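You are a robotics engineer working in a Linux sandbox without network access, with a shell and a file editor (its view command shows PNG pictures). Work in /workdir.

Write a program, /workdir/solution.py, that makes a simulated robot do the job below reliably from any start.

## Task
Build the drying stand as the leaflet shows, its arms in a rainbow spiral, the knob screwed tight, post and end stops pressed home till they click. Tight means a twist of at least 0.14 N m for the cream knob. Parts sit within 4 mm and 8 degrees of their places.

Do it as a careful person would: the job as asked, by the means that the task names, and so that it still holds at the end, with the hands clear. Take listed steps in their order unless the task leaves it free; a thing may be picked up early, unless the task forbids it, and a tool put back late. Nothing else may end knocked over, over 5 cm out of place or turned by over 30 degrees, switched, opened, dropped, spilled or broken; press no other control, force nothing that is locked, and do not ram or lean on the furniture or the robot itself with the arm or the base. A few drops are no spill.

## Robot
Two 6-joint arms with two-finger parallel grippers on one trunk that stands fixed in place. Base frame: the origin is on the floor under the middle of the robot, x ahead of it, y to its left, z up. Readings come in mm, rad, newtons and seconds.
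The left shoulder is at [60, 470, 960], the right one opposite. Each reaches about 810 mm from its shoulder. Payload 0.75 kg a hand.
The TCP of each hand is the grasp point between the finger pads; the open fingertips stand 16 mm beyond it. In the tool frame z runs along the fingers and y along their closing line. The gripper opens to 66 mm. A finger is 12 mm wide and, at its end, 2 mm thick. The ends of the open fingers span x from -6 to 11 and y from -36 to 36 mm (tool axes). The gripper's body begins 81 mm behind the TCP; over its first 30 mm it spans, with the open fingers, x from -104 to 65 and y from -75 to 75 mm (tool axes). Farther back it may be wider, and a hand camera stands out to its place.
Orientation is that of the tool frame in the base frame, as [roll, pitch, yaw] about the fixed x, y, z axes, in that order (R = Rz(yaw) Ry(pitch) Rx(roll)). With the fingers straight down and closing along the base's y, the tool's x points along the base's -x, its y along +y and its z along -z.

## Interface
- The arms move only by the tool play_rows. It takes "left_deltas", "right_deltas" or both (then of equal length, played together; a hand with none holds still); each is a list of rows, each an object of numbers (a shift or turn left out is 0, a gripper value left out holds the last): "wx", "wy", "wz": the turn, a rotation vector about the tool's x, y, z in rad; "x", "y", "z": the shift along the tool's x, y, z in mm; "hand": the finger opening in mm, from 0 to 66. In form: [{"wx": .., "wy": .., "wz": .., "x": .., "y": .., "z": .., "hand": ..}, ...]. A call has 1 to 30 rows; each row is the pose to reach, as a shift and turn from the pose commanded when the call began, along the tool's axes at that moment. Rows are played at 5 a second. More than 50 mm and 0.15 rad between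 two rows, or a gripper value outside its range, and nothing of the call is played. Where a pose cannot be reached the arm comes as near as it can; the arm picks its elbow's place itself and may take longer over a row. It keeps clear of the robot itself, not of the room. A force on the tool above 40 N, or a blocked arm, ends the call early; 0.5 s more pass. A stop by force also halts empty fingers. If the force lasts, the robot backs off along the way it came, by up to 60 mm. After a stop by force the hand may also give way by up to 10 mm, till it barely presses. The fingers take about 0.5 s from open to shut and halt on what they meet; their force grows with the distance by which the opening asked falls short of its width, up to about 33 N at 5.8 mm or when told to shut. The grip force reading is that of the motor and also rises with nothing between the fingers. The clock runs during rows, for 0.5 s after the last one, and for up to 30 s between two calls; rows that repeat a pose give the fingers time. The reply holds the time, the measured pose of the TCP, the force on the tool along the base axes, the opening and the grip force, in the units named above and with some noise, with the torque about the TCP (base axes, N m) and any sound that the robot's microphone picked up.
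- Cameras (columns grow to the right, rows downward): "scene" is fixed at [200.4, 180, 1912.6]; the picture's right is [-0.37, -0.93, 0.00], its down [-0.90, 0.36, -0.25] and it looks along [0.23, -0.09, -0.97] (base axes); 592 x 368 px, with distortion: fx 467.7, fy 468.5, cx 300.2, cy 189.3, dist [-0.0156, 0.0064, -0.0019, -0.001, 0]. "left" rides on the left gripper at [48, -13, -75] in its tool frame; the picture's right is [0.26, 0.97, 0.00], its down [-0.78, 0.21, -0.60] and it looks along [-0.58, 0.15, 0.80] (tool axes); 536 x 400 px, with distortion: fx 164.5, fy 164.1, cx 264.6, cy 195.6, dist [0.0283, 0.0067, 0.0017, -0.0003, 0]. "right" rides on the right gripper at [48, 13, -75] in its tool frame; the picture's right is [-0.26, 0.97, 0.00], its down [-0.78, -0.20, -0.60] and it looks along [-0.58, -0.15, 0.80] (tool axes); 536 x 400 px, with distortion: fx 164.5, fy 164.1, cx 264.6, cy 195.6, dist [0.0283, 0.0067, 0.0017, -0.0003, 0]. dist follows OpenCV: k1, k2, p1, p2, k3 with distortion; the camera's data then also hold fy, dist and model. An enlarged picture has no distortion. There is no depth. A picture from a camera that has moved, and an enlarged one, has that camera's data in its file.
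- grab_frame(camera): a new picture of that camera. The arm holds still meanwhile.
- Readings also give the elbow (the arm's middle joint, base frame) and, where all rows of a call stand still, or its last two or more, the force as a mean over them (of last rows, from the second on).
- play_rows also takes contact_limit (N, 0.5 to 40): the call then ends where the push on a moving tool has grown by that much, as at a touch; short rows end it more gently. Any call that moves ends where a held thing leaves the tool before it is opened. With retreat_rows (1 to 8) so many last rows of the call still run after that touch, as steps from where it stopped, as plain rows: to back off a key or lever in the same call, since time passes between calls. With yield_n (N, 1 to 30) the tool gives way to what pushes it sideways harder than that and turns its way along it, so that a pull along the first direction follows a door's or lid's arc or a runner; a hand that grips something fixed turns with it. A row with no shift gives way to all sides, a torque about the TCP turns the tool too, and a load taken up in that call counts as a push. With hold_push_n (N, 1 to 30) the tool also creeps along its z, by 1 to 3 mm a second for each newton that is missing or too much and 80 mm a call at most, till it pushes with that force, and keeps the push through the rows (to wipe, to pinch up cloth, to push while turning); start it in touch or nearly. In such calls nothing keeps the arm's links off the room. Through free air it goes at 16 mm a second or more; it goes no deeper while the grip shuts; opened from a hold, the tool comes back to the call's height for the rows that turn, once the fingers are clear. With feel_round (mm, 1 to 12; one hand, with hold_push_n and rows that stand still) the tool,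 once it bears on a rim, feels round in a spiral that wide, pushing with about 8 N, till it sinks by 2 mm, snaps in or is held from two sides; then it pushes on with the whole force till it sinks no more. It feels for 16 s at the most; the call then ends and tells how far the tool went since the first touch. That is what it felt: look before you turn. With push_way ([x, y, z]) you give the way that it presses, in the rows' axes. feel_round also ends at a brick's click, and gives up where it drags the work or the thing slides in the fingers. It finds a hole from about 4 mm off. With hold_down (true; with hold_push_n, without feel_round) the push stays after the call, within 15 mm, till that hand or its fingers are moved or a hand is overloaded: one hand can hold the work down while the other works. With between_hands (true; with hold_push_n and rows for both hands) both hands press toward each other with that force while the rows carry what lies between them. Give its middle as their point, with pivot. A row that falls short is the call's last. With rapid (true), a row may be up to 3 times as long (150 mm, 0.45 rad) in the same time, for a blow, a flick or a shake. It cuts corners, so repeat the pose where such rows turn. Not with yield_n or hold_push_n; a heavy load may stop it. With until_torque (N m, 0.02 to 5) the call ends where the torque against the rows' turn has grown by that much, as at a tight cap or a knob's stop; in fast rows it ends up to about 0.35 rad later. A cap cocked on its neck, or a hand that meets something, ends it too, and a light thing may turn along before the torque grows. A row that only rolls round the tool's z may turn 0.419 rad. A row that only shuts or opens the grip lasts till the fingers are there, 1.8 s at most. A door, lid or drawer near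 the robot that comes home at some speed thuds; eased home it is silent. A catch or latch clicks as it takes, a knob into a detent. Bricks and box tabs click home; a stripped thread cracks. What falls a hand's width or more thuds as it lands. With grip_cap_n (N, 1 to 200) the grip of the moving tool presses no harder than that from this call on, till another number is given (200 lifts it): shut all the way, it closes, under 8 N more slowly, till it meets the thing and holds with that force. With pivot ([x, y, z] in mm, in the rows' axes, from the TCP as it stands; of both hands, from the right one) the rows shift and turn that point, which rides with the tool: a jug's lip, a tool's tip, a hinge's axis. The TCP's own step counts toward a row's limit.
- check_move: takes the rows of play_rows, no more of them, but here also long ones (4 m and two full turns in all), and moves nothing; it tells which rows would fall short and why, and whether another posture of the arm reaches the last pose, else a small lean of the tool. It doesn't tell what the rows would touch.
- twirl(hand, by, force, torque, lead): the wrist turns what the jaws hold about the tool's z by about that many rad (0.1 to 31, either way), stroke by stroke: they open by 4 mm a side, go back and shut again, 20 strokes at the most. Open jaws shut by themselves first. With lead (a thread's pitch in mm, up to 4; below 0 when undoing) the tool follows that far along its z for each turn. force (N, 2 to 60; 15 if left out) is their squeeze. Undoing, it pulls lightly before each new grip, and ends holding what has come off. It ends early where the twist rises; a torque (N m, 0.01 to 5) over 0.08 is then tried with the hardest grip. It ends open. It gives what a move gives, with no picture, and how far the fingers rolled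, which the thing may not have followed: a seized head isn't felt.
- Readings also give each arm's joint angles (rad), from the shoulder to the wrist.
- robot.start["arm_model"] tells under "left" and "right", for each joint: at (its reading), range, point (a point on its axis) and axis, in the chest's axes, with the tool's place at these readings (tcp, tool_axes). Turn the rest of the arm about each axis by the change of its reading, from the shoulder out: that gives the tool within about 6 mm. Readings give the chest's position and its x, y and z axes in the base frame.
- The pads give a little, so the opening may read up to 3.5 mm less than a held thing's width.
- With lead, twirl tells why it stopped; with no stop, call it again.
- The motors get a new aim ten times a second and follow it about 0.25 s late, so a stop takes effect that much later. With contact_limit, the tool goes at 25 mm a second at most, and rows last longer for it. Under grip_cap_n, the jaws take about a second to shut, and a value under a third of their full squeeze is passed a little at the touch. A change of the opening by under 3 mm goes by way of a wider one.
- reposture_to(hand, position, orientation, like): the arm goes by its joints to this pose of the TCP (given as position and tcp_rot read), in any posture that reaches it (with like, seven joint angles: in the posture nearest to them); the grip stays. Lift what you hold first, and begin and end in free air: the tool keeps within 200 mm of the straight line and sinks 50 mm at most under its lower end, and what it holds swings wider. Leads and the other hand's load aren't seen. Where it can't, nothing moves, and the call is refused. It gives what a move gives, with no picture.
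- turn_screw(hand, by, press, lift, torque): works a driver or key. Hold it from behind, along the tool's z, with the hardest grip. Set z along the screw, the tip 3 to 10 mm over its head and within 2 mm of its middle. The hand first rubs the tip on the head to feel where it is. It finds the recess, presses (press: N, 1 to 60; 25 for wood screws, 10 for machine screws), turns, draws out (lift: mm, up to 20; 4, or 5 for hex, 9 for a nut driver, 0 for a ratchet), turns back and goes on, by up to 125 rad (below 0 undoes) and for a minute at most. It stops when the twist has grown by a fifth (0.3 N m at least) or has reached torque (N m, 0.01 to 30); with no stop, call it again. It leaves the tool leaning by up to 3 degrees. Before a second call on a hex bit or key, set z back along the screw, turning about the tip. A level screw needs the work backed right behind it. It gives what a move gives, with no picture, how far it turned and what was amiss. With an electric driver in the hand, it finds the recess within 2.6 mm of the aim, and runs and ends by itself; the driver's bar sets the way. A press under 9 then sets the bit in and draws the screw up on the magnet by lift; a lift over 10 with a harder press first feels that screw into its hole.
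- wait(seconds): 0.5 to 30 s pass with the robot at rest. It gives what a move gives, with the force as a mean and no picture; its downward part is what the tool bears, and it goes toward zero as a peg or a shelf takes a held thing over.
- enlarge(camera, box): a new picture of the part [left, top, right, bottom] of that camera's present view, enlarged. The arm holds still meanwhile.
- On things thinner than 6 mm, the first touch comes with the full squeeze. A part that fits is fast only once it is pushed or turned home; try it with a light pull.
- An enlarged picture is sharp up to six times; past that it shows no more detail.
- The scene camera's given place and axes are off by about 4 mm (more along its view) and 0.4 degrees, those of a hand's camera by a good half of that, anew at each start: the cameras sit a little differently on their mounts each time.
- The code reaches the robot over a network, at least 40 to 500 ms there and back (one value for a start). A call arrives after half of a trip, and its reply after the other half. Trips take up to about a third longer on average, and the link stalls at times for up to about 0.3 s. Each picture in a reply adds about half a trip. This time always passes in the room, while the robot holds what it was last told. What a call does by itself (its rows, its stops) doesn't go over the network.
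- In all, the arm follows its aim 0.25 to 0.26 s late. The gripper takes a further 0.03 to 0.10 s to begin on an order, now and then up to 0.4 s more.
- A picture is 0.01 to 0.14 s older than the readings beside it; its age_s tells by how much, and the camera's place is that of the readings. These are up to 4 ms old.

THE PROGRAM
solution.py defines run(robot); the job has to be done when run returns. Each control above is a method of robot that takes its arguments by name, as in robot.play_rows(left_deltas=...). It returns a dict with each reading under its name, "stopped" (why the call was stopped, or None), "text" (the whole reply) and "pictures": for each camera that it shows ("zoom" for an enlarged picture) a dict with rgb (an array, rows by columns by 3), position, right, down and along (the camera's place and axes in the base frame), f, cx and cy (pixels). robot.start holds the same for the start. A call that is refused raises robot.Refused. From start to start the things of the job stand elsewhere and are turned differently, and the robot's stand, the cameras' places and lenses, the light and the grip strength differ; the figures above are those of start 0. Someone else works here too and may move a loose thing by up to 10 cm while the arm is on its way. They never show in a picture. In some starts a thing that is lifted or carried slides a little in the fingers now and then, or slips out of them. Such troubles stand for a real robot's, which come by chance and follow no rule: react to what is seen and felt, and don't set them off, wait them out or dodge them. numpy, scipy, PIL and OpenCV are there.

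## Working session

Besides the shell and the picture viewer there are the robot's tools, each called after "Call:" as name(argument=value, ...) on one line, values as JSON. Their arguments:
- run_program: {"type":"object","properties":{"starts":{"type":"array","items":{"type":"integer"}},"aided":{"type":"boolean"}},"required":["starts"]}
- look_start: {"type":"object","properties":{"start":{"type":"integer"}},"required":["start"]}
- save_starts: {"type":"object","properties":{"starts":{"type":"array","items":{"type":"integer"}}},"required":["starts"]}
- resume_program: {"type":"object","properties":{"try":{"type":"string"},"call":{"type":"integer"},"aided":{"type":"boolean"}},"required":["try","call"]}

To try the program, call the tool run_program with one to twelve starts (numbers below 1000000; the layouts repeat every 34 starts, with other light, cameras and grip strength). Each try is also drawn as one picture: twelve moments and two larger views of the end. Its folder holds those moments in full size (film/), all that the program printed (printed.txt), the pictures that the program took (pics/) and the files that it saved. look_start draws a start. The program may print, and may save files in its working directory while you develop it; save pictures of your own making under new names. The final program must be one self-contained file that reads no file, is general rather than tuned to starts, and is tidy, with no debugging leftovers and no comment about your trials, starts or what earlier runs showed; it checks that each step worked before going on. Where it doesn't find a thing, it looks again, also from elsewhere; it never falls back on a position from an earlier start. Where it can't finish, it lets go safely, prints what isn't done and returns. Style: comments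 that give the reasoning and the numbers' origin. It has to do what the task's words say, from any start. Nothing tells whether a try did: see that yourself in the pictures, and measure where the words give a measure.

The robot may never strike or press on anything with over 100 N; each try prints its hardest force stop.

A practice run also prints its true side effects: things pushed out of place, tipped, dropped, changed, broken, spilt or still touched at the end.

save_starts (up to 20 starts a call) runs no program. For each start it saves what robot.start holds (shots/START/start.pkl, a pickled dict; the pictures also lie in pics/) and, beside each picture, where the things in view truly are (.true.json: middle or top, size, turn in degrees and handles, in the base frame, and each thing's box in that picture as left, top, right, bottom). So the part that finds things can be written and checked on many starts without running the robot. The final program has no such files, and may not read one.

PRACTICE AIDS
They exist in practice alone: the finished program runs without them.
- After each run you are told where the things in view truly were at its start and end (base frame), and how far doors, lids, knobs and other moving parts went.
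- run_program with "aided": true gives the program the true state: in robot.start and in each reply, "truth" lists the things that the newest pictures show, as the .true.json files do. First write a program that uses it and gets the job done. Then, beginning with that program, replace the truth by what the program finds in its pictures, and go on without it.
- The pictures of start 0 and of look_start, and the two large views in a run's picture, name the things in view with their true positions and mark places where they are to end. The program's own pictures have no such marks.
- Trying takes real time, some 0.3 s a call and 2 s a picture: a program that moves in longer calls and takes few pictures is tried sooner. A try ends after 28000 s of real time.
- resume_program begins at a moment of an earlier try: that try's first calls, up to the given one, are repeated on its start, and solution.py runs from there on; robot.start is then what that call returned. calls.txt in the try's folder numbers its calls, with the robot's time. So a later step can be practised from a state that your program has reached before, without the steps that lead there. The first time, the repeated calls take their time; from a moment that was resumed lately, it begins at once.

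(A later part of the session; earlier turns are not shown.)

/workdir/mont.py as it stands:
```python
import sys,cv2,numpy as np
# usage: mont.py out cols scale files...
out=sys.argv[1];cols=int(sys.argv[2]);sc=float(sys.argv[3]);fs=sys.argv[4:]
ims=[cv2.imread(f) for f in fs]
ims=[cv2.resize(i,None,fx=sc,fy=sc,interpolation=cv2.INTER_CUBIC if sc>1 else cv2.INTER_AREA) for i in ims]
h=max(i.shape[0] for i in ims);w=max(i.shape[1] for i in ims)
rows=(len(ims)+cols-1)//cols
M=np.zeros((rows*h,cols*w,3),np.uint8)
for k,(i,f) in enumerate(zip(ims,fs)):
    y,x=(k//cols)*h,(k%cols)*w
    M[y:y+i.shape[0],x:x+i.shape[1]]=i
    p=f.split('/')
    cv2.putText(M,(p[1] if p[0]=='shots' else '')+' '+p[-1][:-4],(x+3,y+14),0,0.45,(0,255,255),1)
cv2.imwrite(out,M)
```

View /tmp/a.png

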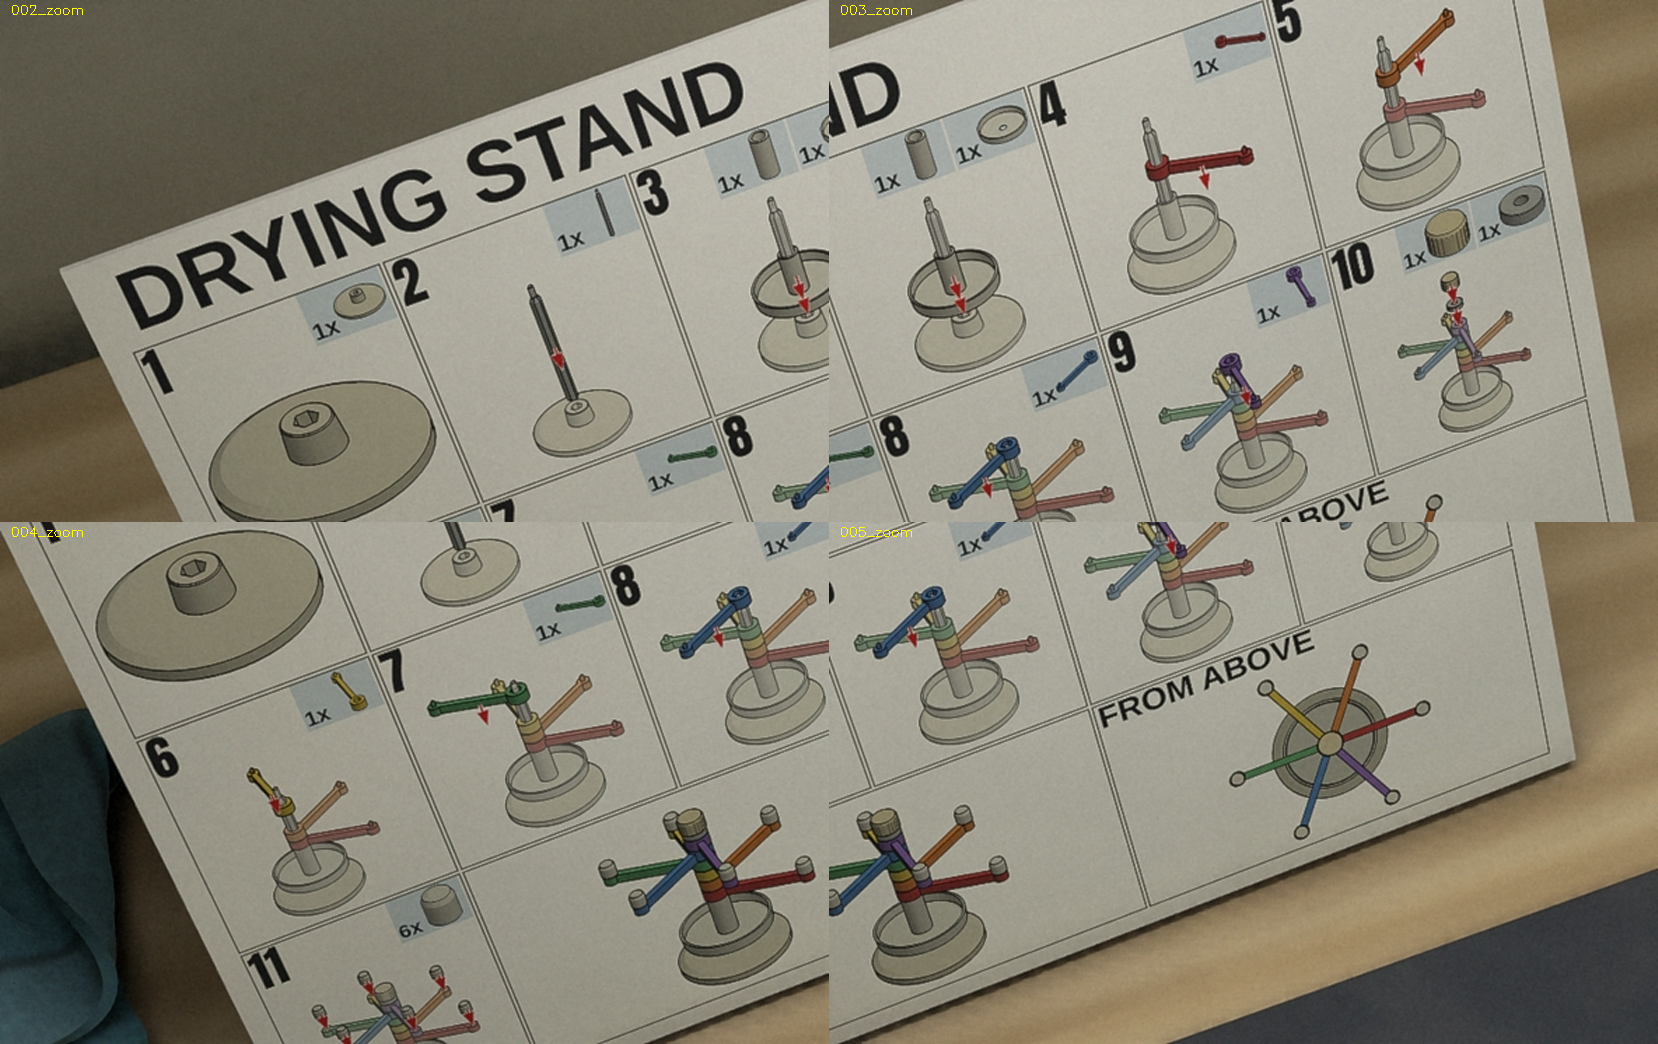

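View /tmp/b.png

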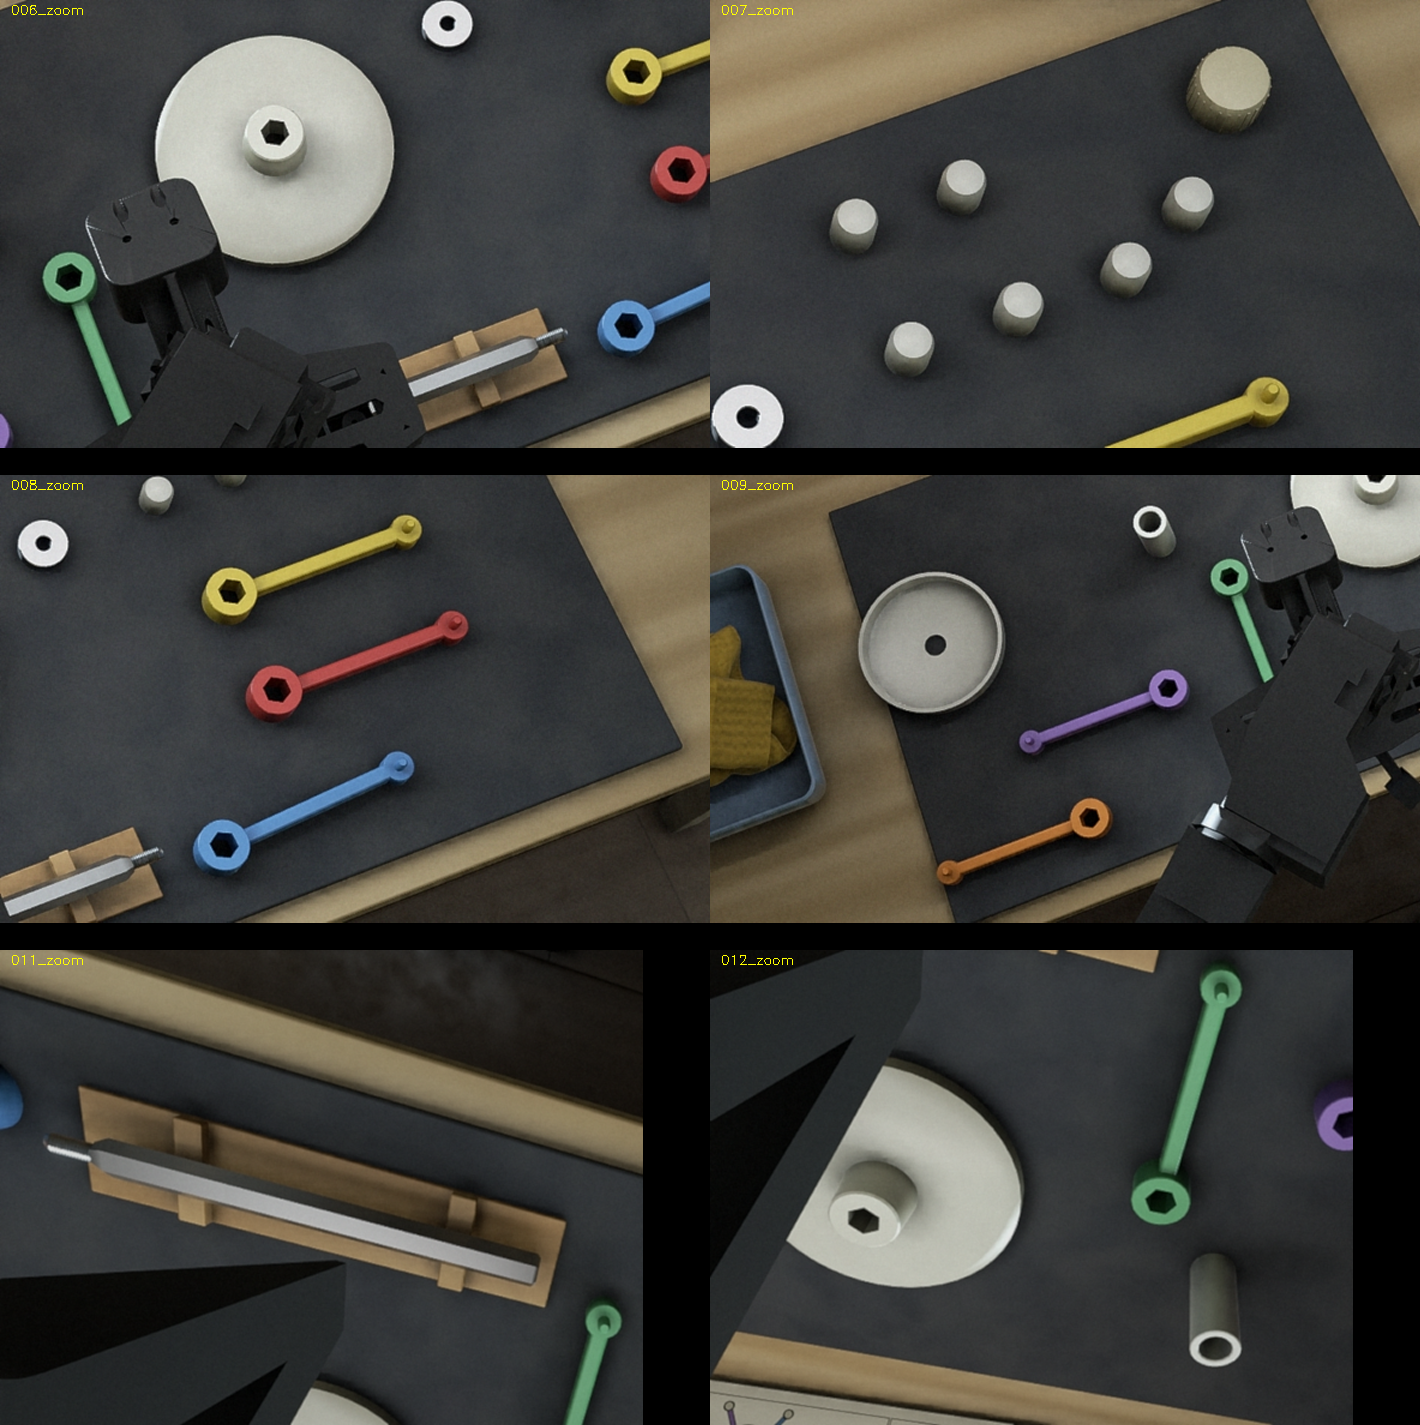

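```bash
cd /workdir; python3 mont.py /tmp/a.png 3 1.0 $(for i in 1 2 3 4 5 6 7 8 9 10 11 12; do echo shots/$i/pics/000_scene.png; done); python3 - <<'E'
import json,pickle
for s in range(20):
    t=json.load(open(f'shots/{s}/pics/000_scene.true.json'))
    d=pickle.load(open(f'shots/{s}/start.pkl','rb'))
    print(s,d['left_position'],d['right_position'],d['chest position'],d['pictures']['scene']['position'],d['pictures']['scene']['f'],d['pictures']['scene']['rgb'].shape,d['pictures']['left']['f'])
    print('   ',' | '.join(f"{x['name'].split()[-1] if 'arm' not in x['name'] else x['name'].split()[0]} {x['centre'][0]:.0f},{x['centre'][1]:.0f},{x['yaw']:.0f}" for x in t['things']), t['things'][0]['foot_top_z'])
E
```

```text
0 [324.1, 142.2, 995.7] [344.5, -692.7, 987.1] [0.1, -0.0, 959.8] [ 200.4  180.  1912.6] 467.7 (368, 592, 3) 164.5
    foot 545,40,-90 | dish 549,419,91 | sleeve 566,222,-96 | red 445,-230,-90 | orange 371,400,90 | yellow 510,-230,-90 | green 458,178,-179 | blue 374,-164,-86 | purple 445,310,90 | collar 581,-85,-52 | post 380,33,176 | stop 585,-160,-90 | stop 585,-210,-90 | stop 585,-260,-90 | stop 645,-160,-90 | stop 645,-210,-90 [736.0, 776.0]
1 [308.3, 172.7, 1064.2] [338.0, -99.6, 980.0] [0.0, -0.1, 960.0] [ 104.3 -734.2 1374.4] 443.9 (368, 592, 3) 164.5
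    foot 578,44,28 | dish 654,415,119 | sleeve 442,125,-139 | red 445,-230,-90 | orange 373,282,108 | yellow 510,-230,-90 | green 510,310,90 | blue 380,-230,-90 | purple 445,310,90 | collar 536,-417,162 | post 380,33,177 | stop 585,-160,-90 | stop 585,-210,-90 | stop 585,-260,-90 | stop 645,-160,-90 | stop 645,-210,-90 [736.0, 776.0]
2 [300.9, 186.5, 1077.2] [342.7, -81.5, 976.9] [-0.1, -0.0, 960.1] [ 244.5 -814.6 1154.6] 474.5 (368, 592, 3) 164.5
    foot 423,65,1 | dish 515,425,-90 | sleeve 346,179,167 | red 345,-180,-90 | orange 251,343,-88 | yellow 410,-180,-90 | green 435,284,-81 | blue 280,-180,-90 | purple 364,429,20 | collar 353,-310,-152 | post 280,83,176 | stop 485,-110,-90 | stop 485,-160,-90 | stop 485,-210,-90 | stop 545,-110,-90 | stop 545,-160,-90 [736.0, 776.0]
3 [326.2, 136.7, 1047.0] [323.7, -141.5, 1032.7] [-0.0, -0.1, 960.0] [ 263.3 -189.7 1886. ] 481.6 (368, 592, 3) 164.5
    foot 522,18,149 | dish 605,404,-2 | sleeve 645,20,-3 | red 445,-280,-90 | orange 377,281,73 | yellow 510,-280,-90 | green 510,260,90 | blue 338,-288,-85 | purple 445,260,90 | collar 442,-380,85 | post 380,-17,177 | stop 607,-200,-118 | stop 585,-260,-90 | stop 585,-310,-90 | stop 645,-210,-90 | stop 645,-260,-90 [736.0, 776.0]
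4 [372.9, 258.9, 1054.2] [346.0, -59.5, 980.8] [0.0, 0.1, 960.0] [  72.5 -819.2 1104.3] 494.1 (368, 592, 3) 164.5
    foot 463,156,-169 | dish 531,332,-105 | sleeve 529,511,16 | red 338,-237,-95 | orange 268,388,72 | yellow 410,-180,-90 | green 410,360,90 | blue 280,-180,-90 | purple 345,360,90 | collar 468,-55,41 | post 280,83,177 | stop 485,-110,-90 | stop 485,-160,-90 | stop 485,-210,-90 | stop 545,-110,-90 | stop 545,-160,-90 [736.0, 776.0]
5 [336.8, 107.8, 1002.9] [427.4, -233.8, 976.5] [0.0, 0.1, 959.8] [-310.2 -885.4 2243.1] 494.1 (368, 592, 3) 164.5
    foot 475,58,138 | dish 583,420,-113 | sleeve 309,196,26 | red 395,-230,-90 | orange 330,310,90 | yellow 460,-230,-90 | green 468,350,89 | blue 330,-230,-90 | purple 381,256,88 | collar 591,-280,88 | post 330,33,177 | stop 536,-134,60 | stop 535,-210,-90 | stop 535,-260,-90 | stop 595,-160,-90 | stop 595,-210,-90 [736.0, 776.0]
6 [467.8, 347.6, 983.7] [348.8, -43.1, 1018.4] [0.1, -0.0, 960.0] [ 367.2 -852.6 1107.3] 485.2 (368, 592, 3) 164.5
    foot 526,80,105 | dish 582,406,-84 | sleeve 346,274,-20 | red 345,-180,-90 | orange 280,360,90 | yellow 410,-180,-90 | green 450,221,6 | blue 253,-196,-69 | purple 343,392,81 | collar 317,-50,110 | post 280,83,177 | stop 485,-110,-90 | stop 485,-160,-90 | stop 485,-210,-90 | stop 545,-110,-90 | stop 545,-160,-90 [736.0, 776.0]
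7 [319.1, 271.6, 1066.9] [286.2, -30.4, 1049.5] [0.2, -0.1, 960.0] [ 146.5  -25.7 1881.9] 494.1 (368, 592, 3) 164.5
    foot 538,177,-93 | dish 576,441,157 | sleeve 472,311,159 | red 345,-180,-90 | orange 356,483,21 | yellow 410,-180,-90 | green 387,155,72 | blue 239,-169,-79 | purple 323,319,118 | collar 538,-4,10 | post 280,83,177 | stop 485,-110,-90 | stop 485,-160,-90 | stop 467,-211,163 | stop 545,-110,-90 | stop 545,-160,-90 [736.0, 776.0]
8 [357.4, 217.5, 1040.6] [346.6, -57.2, 981.0] [0.1, -0.1, 960.0] [ 171.6  -75.6 1827.3] 488.0 (368, 592, 3) 164.5
    foot 419,133,-66 | dish 507,477,-82 | sleeve 634,364,90 | red 345,-180,-90 | orange 280,360,90 | yellow 410,-180,-90 | green 410,360,90 | blue 270,-157,-84 | purple 345,360,90 | collar 582,26,175 | post 280,83,177 | stop 485,-110,-90 | stop 485,-160,-90 | stop 485,-210,-90 | stop 545,-110,-90 | stop 545,-160,-90 [736.0, 776.0]
9 [360.3, 211.9, 1056.0] [339.1, -96.4, 1004.0] [0.2, 0.1, 959.9] [ 201.7  -71.3 1901.8] 494.1 (368, 592, 3) 164.5
    foot 551,118,177 | dish 622,430,-22 | sleeve 623,-30,-73 | red 395,-180,-90 | orange 299,388,103 | yellow 326,-239,-91 | green 460,360,90 | blue 337,-75,175 | purple 340,264,-159 | collar 588,-262,81 | post 330,83,177 | stop 517,-51,-100 | stop 535,-160,-90 | stop 535,-210,-90 | stop 595,-110,-90 | stop 595,-160,-90 [736.0, 776.0]
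10 [438.3, 276.4, 986.0] [284.2, -45.5, 1056.1] [-0.0, -0.0, 960.1] [ 101.1 -825.6 1099.2] 473.0 (368, 592, 3) 164.5
    foot 476,69,-59 | dish 480,464,-106 | sleeve 583,427,-124 | red 345,-180,-90 | orange 280,360,90 | yellow 410,-180,-90 | green 430,277,126 | blue 280,-180,-90 | purple 337,369,-87 | collar 375,-349,-141 | post 280,83,176 | stop 485,-110,-90 | stop 485,-160,-90 | stop 485,-210,-90 | stop 545,-110,-90 | stop 545,-160,-90 [736.0, 776.0]
11 [274.0, 93.3, 1070.8] [373.7, -185.2, 1000.5] [0.0, -0.1, 960.1] [ 167.3 -300.1 1817.4] 409.1 (368, 592, 3) 164.5
    foot 498,4,-178 | dish 600,226,2 | sleeve 602,-2,-157 | red 395,-280,-90 | orange 329,271,-20 | yellow 460,-280,-90 | green 460,260,90 | blue 332,-252,-104 | purple 406,151,-2 | collar 408,-445,-60 | post 330,-17,176 | stop 537,-178,40 | stop 535,-260,-90 | stop 506,-351,14 | stop 595,-210,-90 | stop 595,-260,-90 [736.0, 776.0]
12 [404.8, 211.6, 978.1] [329.5, -126.4, 992.6] [0.0, 0.0, 959.8] [  56.7 -779.4 1227.9] 488.7 (368, 592, 3) 164.5
    foot 537,4,161 | dish 601,433,-63 | sleeve 392,261,16 | red 395,-180,-90 | orange 330,360,90 | yellow 460,-180,-90 | green 443,462,178 | blue 286,-222,83 | purple 395,360,90 | collar 500,-347,146 | post 330,83,176 | stop 535,-110,-90 | stop 535,-160,-90 | stop 535,-210,-90 | stop 595,-110,-90 | stop 595,-160,-90 [736.0, 776.0]
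13 [385.9, 158.8, 949.6] [359.0, -213.0, 999.5] [0.1, -0.0, 960.1] [ 246.9 -140.  1851.6] 494.1 (368, 592, 3) 164.5
    foot 490,-66,-86 | dish 645,328,41 | sleeve 434,142,-26 | red 445,-330,-90 | orange 380,210,90 | yellow 510,-330,-90 | green 510,210,90 | blue 380,-330,-90 | purple 436,274,85 | collar 502,-180,-162 | post 380,-67,176 | stop 592,-239,-162 | stop 585,-310,-90 | stop 585,-360,-90 | stop 645,-260,-90 | stop 645,-310,-90 [736.0, 776.0]
14 [285.4, 45.0, 1049.4] [396.7, -325.9, 1020.3] [0.2, -0.0, 960.2] [ 330.1 -929.1 1423.2] 410.4 (368, 592, 3) 164.5
    foot 571,-98,49 | dish 557,187,179 | sleeve 605,68,-176 | red 395,-330,-90 | orange 379,110,3 | yellow 460,-330,-90 | green 460,210,90 | blue 274,-231,-90 | purple 343,233,117 | collar 440,-481,-103 | post 330,-67,176 | stop 535,-260,-90 | stop 535,-310,-90 | stop 520,-380,-149 | stop 595,-260,-90 | stop 595,-310,-90 [736.0, 776.0]
15 [336.7, 106.3, 1024.4] [305.1, -179.0, 1078.8] [0.0, 0.0, 960.2] [  38.8 -733.5 1454.1] 467.0 (368, 592, 3) 164.5
    foot 519,-93,19 | dish 625,291,-161 | sleeve 520,210,58 | red 395,-280,-90 | orange 364,378,86 | yellow 460,-280,-90 | green 443,284,75 | blue 330,-280,-90 | purple 391,143,-171 | collar 276,-169,163 | post 330,-17,176 | stop 535,-210,-90 | stop 535,-260,-90 | stop 535,-310,-90 | stop 595,-210,-90 | stop 595,-260,-90 [736.0, 776.0]
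16 [331.0, 123.4, 994.5] [328.0, -130.5, 1052.1] [0.0, 0.2, 960.0] [ 379.  -916.5 1107.4] 478.8 (368, 592, 3) 164.5
    foot 570,66,-32 | dish 572,347,158 | sleeve 382,132,60 | red 395,-280,-90 | orange 302,316,76 | yellow 460,-280,-90 | green 460,260,90 | blue 284,-324,-95 | purple 395,260,90 | collar 517,-125,-152 | post 330,-17,177 | stop 524,-190,148 | stop 535,-260,-90 | stop 535,-310,-90 | stop 595,-210,-90 | stop 595,-260,-90 [736.0, 776.0]
17 [336.1, 108.6, 1039.8] [313.9, -161.5, 1036.6] [-0.2, 0.1, 960.3] [ 148.5 -182.5 1815.6] 494.1 (368, 592, 3) 164.5
    foot 540,-44,19 | dish 630,341,-69 | sleeve 456,89,-80 | red 395,-280,-90 | orange 346,246,-94 | yellow 460,-280,-90 | green 460,260,90 | blue 330,-280,-90 | purple 395,260,90 | collar 409,-384,-133 | post 330,-17,176 | stop 535,-210,-90 | stop 535,-260,-90 | stop 535,-310,-90 | stop 595,-210,-90 | stop 595,-260,-90 [736.0, 776.0]
18 [349.5, 229.5, 1077.7] [363.9, -668.2, 1035.5] [0.1, -0.1, 959.8] [ 184.2 -268.3 1960.7] 494.1 (368, 592, 3) 164.5
    foot 570,157,170 | dish 650,487,10 | sleeve 432,180,-110 | red 445,-180,-90 | orange 363,312,-112 | yellow 510,-180,-90 | green 510,360,90 | blue 380,-180,-90 | purple 445,360,90 | collar 501,-342,-80 | post 380,83,177 | stop 564,-72,-20 | stop 585,-160,-90 | stop 585,-210,-90 | stop 663,-80,-142 | stop 645,-160,-90 [736.0, 776.0]
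19 [334.7, 114.4, 1036.1] [368.7, -195.5, 1020.1] [0.1, -0.1, 959.9] [ 235.5 -885.8 1098.3] 494.1 (368, 592, 3) 164.5
    foot 503,17,-173 | dish 651,436,-48 | sleeve 721,188,-86 | red 445,-230,-90 | orange 348,400,79 | yellow 510,-230,-90 | green 513,250,40 | blue 361,-258,-104 | purple 398,234,80 | collar 498,-331,-96 | post 380,33,176 | stop 598,-147,-109 | stop 585,-210,-90 | stop 585,-260,-90 | stop 645,-160,-90 | stop 645,-210,-90 [736.0, 776.0]
```

View /tmp/a.png

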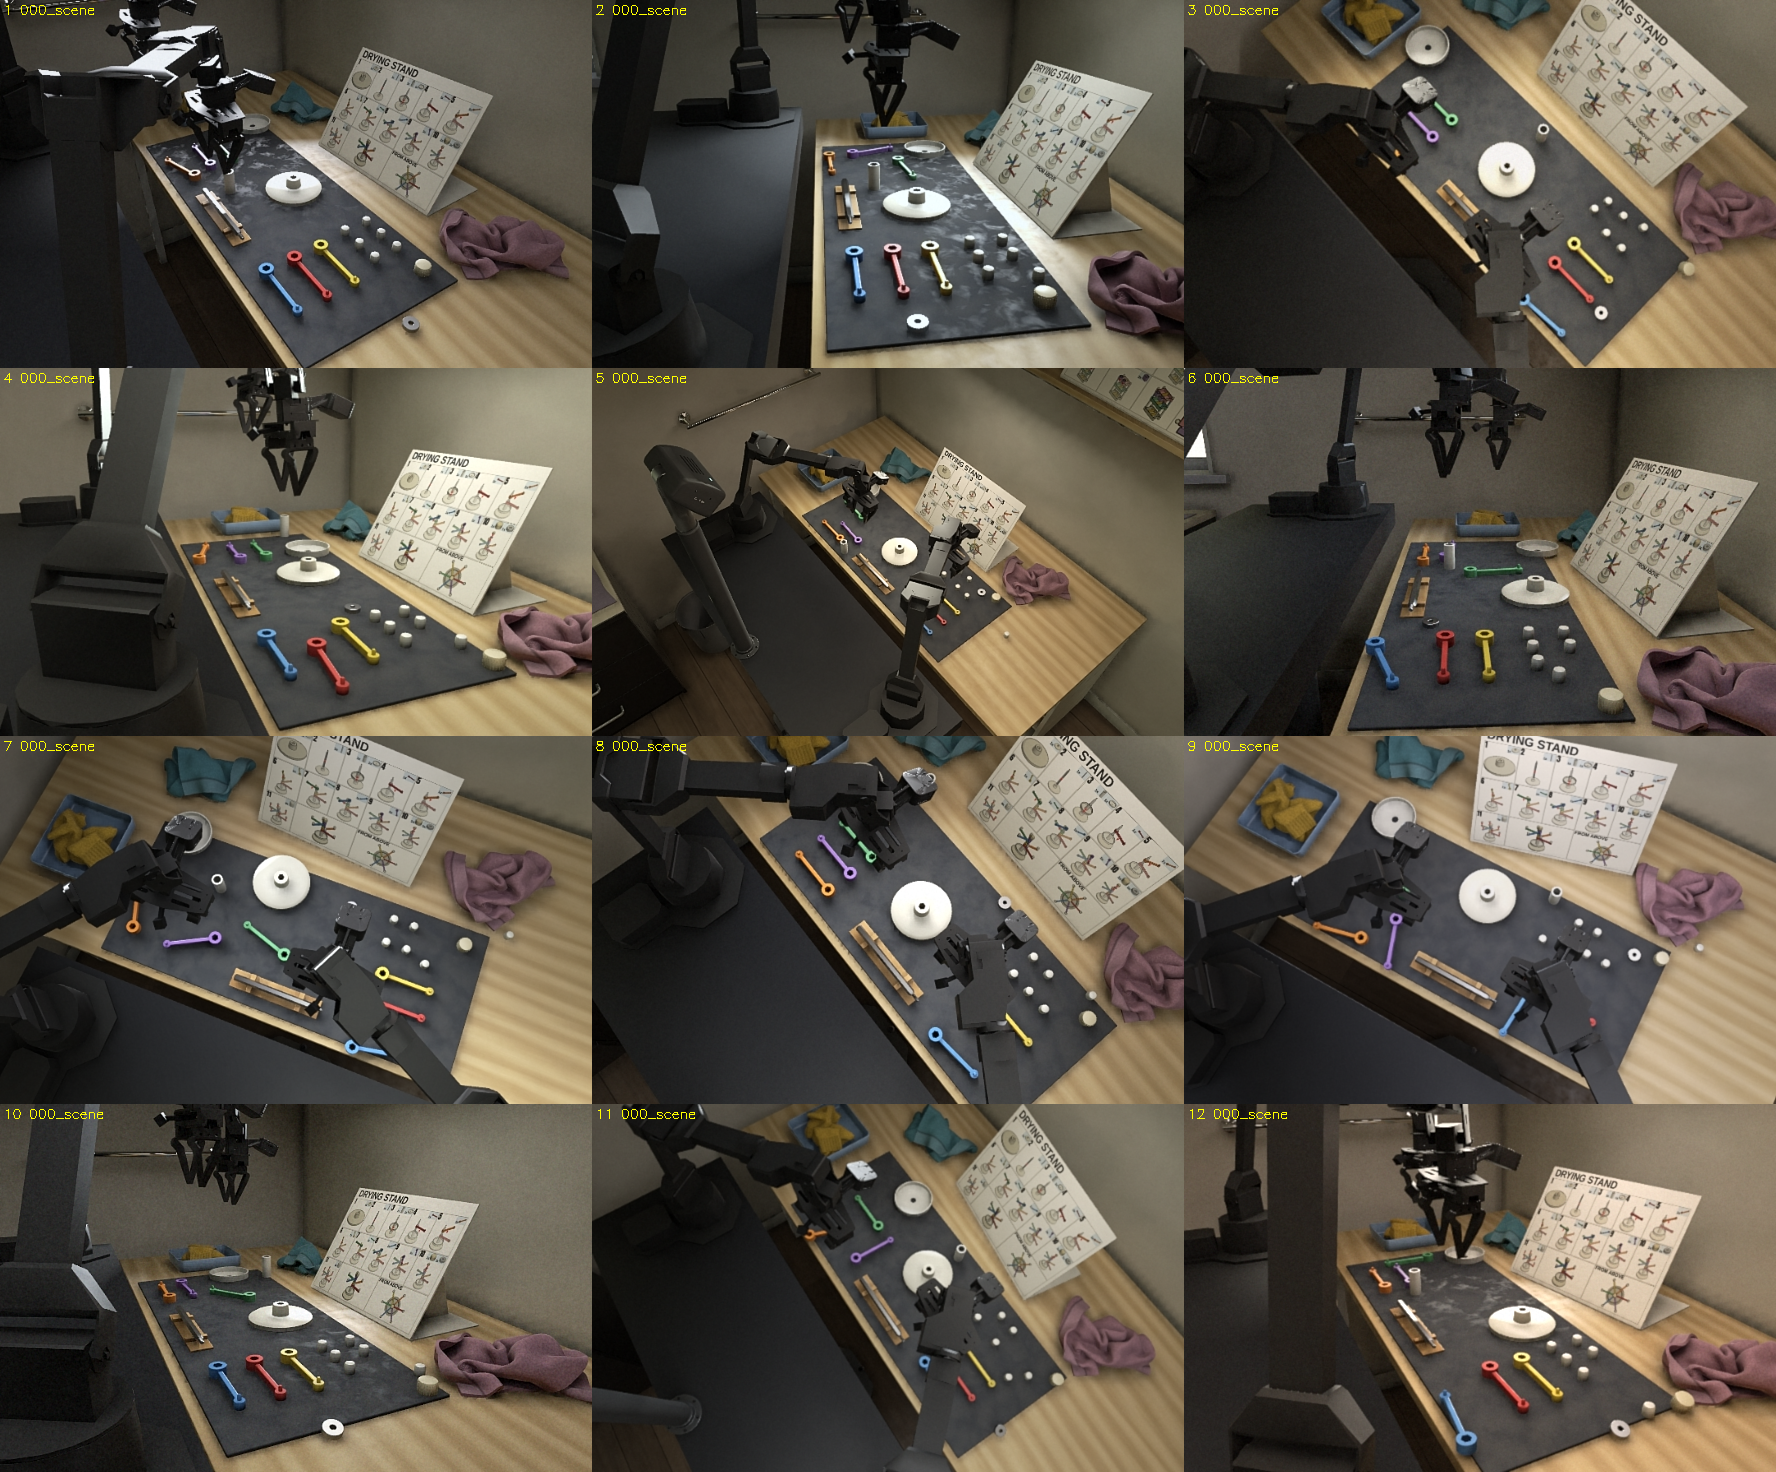

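```bash
cd /workdir; cat > solution.py <<'E'
import numpy as np, cv2, time
def run(robot):
    t=time.time()
    r=robot.play_rows(left_deltas=[{"z":-10},{"z":-20}])
    print(time.time()-t, r['text'], list(r['pictures'].keys()), list(r.keys()))
    for d in [{"z":10},{"z":1},{"z":1},{"z":1},{"z":-1},{"z":-1},{"z":-1},{"z":-1},{"z":-1},{"z":-1},{"z":-1},{"z":-1},{"x":1},{"x":1},{"x":1},{"x":1},{"x":1},{"x":1},{"x":1},{"y":1},{"y":1},{"y":1},{"y":1},{"y":1},{"y":1}]:
        t=time.time()
        r=robot.play_rows(left_deltas=[d])
        print(d,round(time.time()-t,2), r['clock'], r['left_position'],r['left_tcp_rot'],r['left_force'],r['left_joint angles'], list(r['pictures'].keys()))
    t=time.time();r=robot.grab_frame(camera='left');print(time.time()-t,r['text'])
    t=time.time();r=robot.enlarge(camera='left',box=[200,100,300,175]);print(time.time()-t,r['text'])
    t=time.time();r=robot.wait(seconds=1);print(time.time()-t,r['text'])
    t=time.time();r=robot.check_move(left_deltas=[{"z":100},{"x":-600}]);print(time.time()-t,r)
    t=time.time();r=robot.play_rows(left_deltas=[{"z":-i} for i in range(30)]);print(time.time()-t,r['text'])
    t=time.time();r=robot.reposture_to(hand='left',position=[400,300,950],orientation=[3.14,0,3.14]);print(time.time()-t,r['text'])
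E
```

```text
(no output)
```

Call:
run_program(starts=[0])

```text
start 0: the program ran to its end; ended at 31 s after 32 calls; force stops 0; side effects: none; picture: runs/004_start0/film.png
truly, at the start (base frame, mm): cream stand foot middle [545.0, 40.0, 756.0], turned -90.0 degrees; white drip dish middle [549.0, 419.0, 745.0], turned 91.0 degrees; white sleeve middle [566.0, 222.0, 766.0], turned -96.0 degrees; red stand arm middle [445.0, -230.0, 747.0], turned -90.0 degrees; orange stand arm middle [371.0, 400.0, 747.0], turned 90.0 degrees; yellow stand arm middle [510.0, -230.0, 747.0], turned -90.0 degrees; green stand arm middle [458.0, 178.0, 747.0], turned -179.0 degrees; blue stand arm middle [374.0, -164.0, 747.0], turned -86.0 degrees; purple stand arm middle [445.0, 310.0, 747.0], turned 90.0 degrees; steel collar middle [581.0, -85.0, 740.0], turned -52.0 degrees; steel post middle [380.0, 33.0, 755.0], turned 176.0 degrees; white end stop middle [585.0, -160.0, 746.0], turned -90.0 degrees; white end stop middle [585.0, -210.0, 746.0], turned -90.0 degrees; white end stop middle [585.0, -260.0, 746.0], turned -90.0 degrees; white end stop middle [645.0, -160.0, 746.0], turned -90.0 degrees; white end stop middle [645.0, -210.0, 746.0], turned -90.0 degrees
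truly, at the end (base frame, mm): cream stand foot middle [545.0, 40.0, 756.0], turned -90.0 degrees; white drip dish middle [549.0, 419.0, 745.0], turned 91.0 degrees; white sleeve middle [566.0, 222.0, 766.0], turned -96.0 degrees; red stand arm middle [445.0, -230.0, 747.0], turned -90.0 degrees; orange stand arm middle [371.0, 400.0, 747.0], turned 90.0 degrees; yellow stand arm middle [510.0, -230.0, 747.0], turned -90.0 degrees; green stand arm middle [458.0, 178.0, 747.0], turned -179.0 degrees; blue stand arm middle [374.0, -164.0, 747.0], turned -86.0 degrees; purple stand arm middle [445.0, 310.0, 747.0], turned 90.0 degrees; steel collar middle [581.0, -85.0, 740.0], turned -52.0 degrees; steel post middle [380.0, 33.0, 755.0], turned 176.0 degrees; white end stop middle [585.0, -160.0, 746.0], turned -90.0 degrees; white end stop middle [585.0, -210.0, 746.0], turned -90.0 degrees; white end stop middle [585.0, -260.0, 746.0], turned -90.0 degrees; white end stop middle [645.0, -160.0, 746.0], turned -90.0 degrees; white end stop middle [645.0, -210.0, 746.0], turned -90.0 degrees
138]
left_force: [3.7, -6.4, 0.9]
left_mean force: [3.96, -5.28, 0.82]
left_moment: [0.03, -0.01, 0.09]
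left_opening: 65.9
left_gripper_force: 0.1
left_joint angles: [0.897, 0.215, 0.0, 1.468, 0.0, 1.489, 0.894]
left_elbow: [136.0, 374.1, 1240.0]
right_position: [344.2, -693.0, 987.5]
right_tcp_rot: [3.127, -0.024, 3.138]
right_force: [-0.1, -0.2, 0.0]
right_mean force: [-0.46, 0.41, -0.48]
right_moment: [0.04, -0.04, 0.02]
right_opening: 65.9
right_gripper_force: 0.0
right_joint angles: [-0.663, 0.052, 0.0, 1.752, -0.005, 1.365, -0.66]
right_elbow: [119.2, -516.2, 1255.9]
chest position: [0.1, -0.0, 959.8]
chest axes: [[1.0, 0.0, 0.0], [0.0, 1.0, 0.0], [0.0, 0.0, 1.0]]
0.4257330894470215 {'stopped': None, 'text': 'left hand would fall short: row 2 (row 2: the arm is stretched; short by 389.0 mm and 0.0 rad; no clear posture reaches the last pose from here)', 'left hand would fall short': 'row 2 (row 2: the arm is stretched; short by 389.0 mm and 0.0 rad; no clear posture reaches the last pose from here)', 'pictures': {}}
2.3116257190704346 clock: 29.3
left_position: [316.5, 148.5, 1032.8]
left_tcp_rot: [3.11, -0.025, 3.138]
left_force: [-0.7, 0.6, -3.4]
left_moment: [-0.04, -0.04, 0.03]
left_opening: 65.9
left_gripper_force: 0.2
left_joint angles: [0.897, 0.206, 0.0, 1.396, 0.0, 1.581, 0.892]
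left_elbow: [134.1, 377.0, 1242.0]
right_position: [344.2, -693.0, 987.5]
right_tcp_rot: [3.13, -0.025, 3.138]
right_force: [0.9, 0.1, -0.6]
right_moment: [0.01, 0.0, 0.02]
right_opening: 65.9
right_gripper_force: 0.0
right_joint angles: [-0.663, 0.052, 0.0, 1.752, -0.005, 1.367, -0.66]
right_elbow: [119.2, -516.2, 1255.9]
left joints allow a turn about the tool's z of: [3.84, -2.094]
chest position: [0.1, -0.0, 959.8]
chest axes: [[1.0, 0.0, 0.0], [0.0, 1.0, 0.0], [0.0, 0.0, 1.0]]
0.8033010959625244 clock: 30.6
left_position: [398.3, 299.7, 940.3]
left_tcp_rot: [3.129, -0.026, 3.14]
left_force: [4.7, -2.9, 0.5]
left_moment: [0.03, 0.04, 0.1]
left_opening: 65.9
left_gripper_force: 0.1
left_joint angles: [0.466, 0.154, 0.0, 1.784, 0.0, 1.234, 0.464]
left_elbow: [152.9, 423.1, 1247.0]
right_position: [344.2, -693.0, 987.5]
right_tcp_rot: [3.13, -0.025, 3.138]
right_force: [0.2, -0.1, 0.1]
right_moment: [0.0, -0.02, -0.04]
right_opening: 65.9
right_gripper_force: 0.0
right_joint angles: [-0.663, 0.052, 0.0, 1.752, -0.005, 1.367, -0.66]
right_elbow: [119.2, -516.2, 1255.9]
chest position: [0.1, -0.0, 959.8]
chest axes: [[1.0, 0.0, 0.0], [0.0, 1.0, 0.0], [0.0, 0.0, 1.0]]
```

```bash
cd /workdir; cat runs/004*/printed.txt; ls runs/004*/pics
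```

```text
0.5480916500091553 clock: 1.0
left_position: [322.9, 144.0, 1008.8]
left_tcp_rot: [3.11, -0.024, 3.138]
left_force: [-1.6, 1.1, -3.6]
left_moment: [-0.07, -0.01, -0.04]
left_opening: 65.9
left_gripper_force: 0.1
left_joint angles: [0.892, 0.237, 0.0, 1.433, 0.0, 1.513, 0.888]
left_elbow: [140.1, 370.0, 1238.1]
right_position: [344.2, -692.8, 987.1]
right_tcp_rot: [3.127, -0.024, 3.138]
right_force: [0.1, 1.0, -1.2]
right_moment: [-0.02, -0.06, 0.0]
right_opening: 65.9
right_gripper_force: 0.1
right_joint angles: [-0.663, 0.052, 0.0, 1.754, -0.005, 1.365, -0.66]
right_elbow: [119.2, -516.2, 1255.9]
left joints allow a turn about the tool's z of: [3.84, -2.094]
chest position: [0.1, -0.0, 959.8]
chest axes: [[1.0, 0.0, 0.0], [0.0, 1.0, 0.0], [0.0, 0.0, 1.0]] [] ['stopped', 'text', 'clock', 'left_position', 'left_tcp_rot', 'left_force', 'left_moment', 'left_opening', 'left_gripper_force', 'left_joint angles', 'left_elbow', 'right_position', 'right_tcp_rot', 'right_force', 'right_moment', 'right_opening', 'right_gripper_force', 'right_joint angles', 'right_elbow', "left joints allow a turn about the tool's z of", 'chest position', 'chest axes', 'pictures']
{'z': 10} 0.38 1.8 [324.9, 141.3, 1005.8] [3.124, -0.012, 3.138] [2.4, -2.3, 2.1] [0.892, 0.237, 0.0, 1.442, 0.0, 1.485, 0.888] []
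{'z': 1} 0.43 2.5 [325.0, 141.3, 1005.7] [3.124, -0.012, 3.138] [0.7, -0.4, 1.0] [0.892, 0.236, 0.0, 1.442, 0.0, 1.485, 0.888] []
{'z': 1} 0.41 3.3 [325.3, 140.9, 1005.6] [3.128, -0.011, 3.138] [1.4, -1.5, 2.1] [0.892, 0.236, 0.0, 1.442, 0.0, 1.482, 0.888] []
{'z': 1} 0.38 4.1 [325.3, 140.9, 1005.3] [3.128, -0.011, 3.138] [3.0, -3.0, 2.3] [0.892, 0.237, 0.0, 1.443, 0.0, 1.48, 0.888] []
{'z': -1} 0.39 4.9 [325.1, 141.0, 1005.3] [3.128, -0.011, 3.138] [0.8, -2.1, 1.0] [0.892, 0.237, 0.0, 1.443, 0.0, 1.48, 0.888] []
{'z': -1} 0.34 5.7 [324.7, 141.5, 1005.3] [3.124, -0.012, 3.138] [-1.2, 1.0, -1.1] [0.892, 0.237, 0.0, 1.443, 0.0, 1.484, 0.888] []
{'z': -1} 0.66 6.5 [324.7, 141.6, 1005.3] [3.124, -0.014, 3.138] [0.4, 0.8, -0.6] [0.892, 0.237, 0.0, 1.443, 0.0, 1.484, 0.888] []
{'z': -1} 0.34 7.2 [324.4, 142.1, 1005.2] [3.121, -0.016, 3.138] [-1.6, 2.9, -2.0] [0.892, 0.237, 0.0, 1.443, 0.0, 1.487, 0.888] []
{'z': -1} 0.34 8.0 [323.6, 142.8, 1005.9] [3.117, -0.019, 3.138] [-2.6, 3.1, -2.8] [0.892, 0.237, 0.0, 1.442, 0.0, 1.494, 0.888] []
{'z': -1} 0.41 8.8 [323.5, 143.1, 1006.6] [3.115, -0.019, 3.138] [-2.3, 3.0, -2.1] [0.892, 0.237, 0.0, 1.44, 0.0, 1.499, 0.888] []
{'z': -1} 0.39 9.6 [323.4, 143.2, 1007.1] [3.115, -0.021, 3.138] [-1.8, 3.0, -2.0] [0.894, 0.237, 0.0, 1.438, 0.0, 1.501, 0.888] []
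{'z': -1} 0.41 10.4 [323.5, 143.2, 1008.1] [3.114, -0.021, 3.138] [-3.2, 3.0, -3.0] [0.894, 0.237, 0.0, 1.435, 0.0, 1.506, 0.888] []
{'x': 1} 0.39 11.3 [323.7, 142.9, 1008.3] [3.115, -0.019, 3.138] [-0.2, 1.3, -0.7] [0.894, 0.237, 0.0, 1.433, 0.0, 1.504, 0.888] []
{'x': 1} 0.6 12.1 [323.8, 142.7, 1008.4] [3.117, -0.019, 3.138] [2.4, -2.2, 2.1] [0.894, 0.237, 0.0, 1.433, 0.0, 1.503, 0.888] []
{'x': 1} 0.33 12.9 [323.8, 142.5, 1008.4] [3.117, -0.017, 3.138] [4.2, -4.0, 1.1] [0.894, 0.236, 0.0, 1.433, 0.0, 1.503, 0.888] []
{'x': 1} 0.34 13.7 [323.8, 142.4, 1007.2] [3.119, -0.017, 3.138] [4.7, -5.2, 1.5] [0.894, 0.236, 0.0, 1.438, 0.0, 1.497, 0.888] []
{'x': 1} 0.36 14.4 [322.8, 141.9, 1007.8] [3.119, -0.017, 3.138] [4.8, -5.2, 0.6] [0.895, 0.234, 0.0, 1.438, 0.0, 1.497, 0.89] []
{'x': 1} 0.61 15.2 [322.0, 142.7, 1006.9] [3.117, -0.019, 3.138] [4.8, -5.9, 1.2] [0.895, 0.232, 0.0, 1.445, 0.0, 1.496, 0.892] []
{'x': 1} 0.33 16.0 [321.9, 142.7, 1006.9] [3.117, -0.019, 3.138] [4.1, -4.3, 1.4] [0.897, 0.232, 0.0, 1.445, 0.0, 1.496, 0.892] []
{'y': 1} 0.34 16.8 [320.6, 142.9, 1006.7] [3.117, -0.017, 3.138] [5.3, -5.2, 1.2] [0.897, 0.23, 0.0, 1.449, 0.0, 1.494, 0.894] []
{'y': 1} 0.58 17.6 [320.5, 142.9, 1006.6] [3.117, -0.019, 3.138] [5.6, -5.7, 2.0] [0.897, 0.229, 0.0, 1.45, 0.0, 1.492, 0.894] []
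{'y': 1} 0.33 18.4 [319.8, 144.1, 1006.3] [3.117, -0.019, 3.138] [4.4, -5.4, 1.7] [0.897, 0.225, 0.0, 1.457, 0.0, 1.491, 0.894] []
{'y': 1} 0.32 19.2 [319.5, 144.5, 1006.2] [3.117, -0.019, 3.138] [4.0, -5.2, 2.3] [0.897, 0.223, 0.0, 1.461, 0.0, 1.489, 0.894] []
{'y': 1} 0.33 19.9 [318.9, 145.7, 1007.3] [3.119, -0.017, 3.138] [3.6, -5.4, 1.0] [0.897, 0.216, 0.0, 1.466, 0.0, 1.489, 0.894] []
{'y': 1} 0.34 20.7 [318.8, 145.8, 1007.3] [3.119, -0.017, 3.138] [3.4, -5.6, 1.1] [0.897, 0.216, 0.0, 1.466, 0.0, 1.489, 0.894] []
0.618800163269043 taken
0.42238521575927734 5.31 times; it has an f, cx and cy of its own
0.5926167964935303 clock: 22.5
left_position: [318.7, 146.0, 1007.3]
left_tcp_rot: [3.119, -0.017, 3.138]
left_force: [3.7, -6.4, 0.9]
left_mean force: [3.96, -5.28, 0.82]
left_moment: [0.03, -0.01, 0.09]
left_opening: 65.9
left_gripper_force: 0.1
left_joint angles: [0.897, 0.215, 0.0, 1.468, 0.0, 1.489, 0.894]
left_elbow: [136.0, 374.1, 1240.0]
right_position: [344.2, -693.0, 987.5]
right_tcp_rot: [3.127, -0.024, 3.138]
right_force: [-0.1, -0.2, 0.0]
right_mean force: [-0.46, 0.41, -0.48]
right_moment: [0.04, -0.04, 0.02]
right_opening: 65.9
right_gripper_force: 0.0
right_joint angles: [-0.663, 0.052, 0.0, 1.752, -0.005, 1.365, -0.66]
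right_elbow: [119.2, -516.2, 1255.9]
chest position: [0.1, -0.0, 959.8]
chest axes: [[1.0, 0.0, 0.0], [0.0, 1.0, 0.0], [0.0, 0.0, 1.0]]
0.4257330894470215 {'stopped': None, 'text': 'left hand would fall short: row 2 (row 2: the arm is stretched; short by 389.0 mm and 0.0 rad; no clear posture reaches the last pose from here)', 'left hand would fall short': 'row 2 (row 2: the arm is stretched; short by 389.0 mm and 0.0 rad; no clear posture reaches the last pose from here)', 'pictures': {}}
2.3116257190704346 clock: 29.3
left_position: [316.5, 148.5, 1032.8]
left_tcp_rot: [3.11, -0.025, 3.138]
left_force: [-0.7, 0.6, -3.4]
left_moment: [-0.04, -0.04, 0.03]
left_opening: 65.9
left_gripper_force: 0.2
left_joint angles: [0.897, 0.206, 0.0, 1.396, 0.0, 1.581, 0.892]
left_elbow: [134.1, 377.0, 1242.0]
right_position: [344.2, -693.0, 987.5]
right_tcp_rot: [3.13, -0.025, 3.138]
right_force: [0.9, 0.1, -0.6]
right_moment: [0.01, 0.0, 0.02]
right_opening: 65.9
right_gripper_force: 0.0
right_joint angles: [-0.663, 0.052, 0.0, 1.752, -0.005, 1.367, -0.66]
right_elbow: [119.2, -516.2, 1255.9]
left joints allow a turn about the tool's z of: [3.84, -2.094]
chest position: [0.1, -0.0, 959.8]
chest axes: [[1.0, 0.0, 0.0], [0.0, 1.0, 0.0], [0.0, 0.0, 1.0]]
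0.8033010959625244 clock: 30.6
left_position: [398.3, 299.7, 940.3]
left_tcp_rot: [3.129, -0.026, 3.14]
left_force: [4.7, -2.9, 0.5]
left_moment: [0.03, 0.04, 0.1]
left_opening: 65.9
left_gripper_force: 0.1
left_joint angles: [0.466, 0.154, 0.0, 1.784, 0.0, 1.234, 0.464]
left_elbow: [152.9, 423.1, 1247.0]
right_position: [344.2, -693.0, 987.5]
right_tcp_rot: [3.13, -0.025, 3.138]
right_force: [0.2, -0.1, 0.1]
right_moment: [0.0, -0.02, -0.04]
right_opening: 65.9
right_gripper_force: 0.0
right_joint angles: [-0.663, 0.052, 0.0, 1.752, -0.005, 1.367, -0.66]
right_elbow: [119.2, -516.2, 1255.9]
chest position: [0.1, -0.0, 959.8]
chest axes: [[1.0, 0.0, 0.0], [0.0, 1.0, 0.0], [0.0, 0.0, 1.0]]
000_left.json
000_left.png
000_right.json
000_right.png
000_scene.json
000_scene.png
030_left.json
030_left.png
031_zoom.json
031_zoom.png
```

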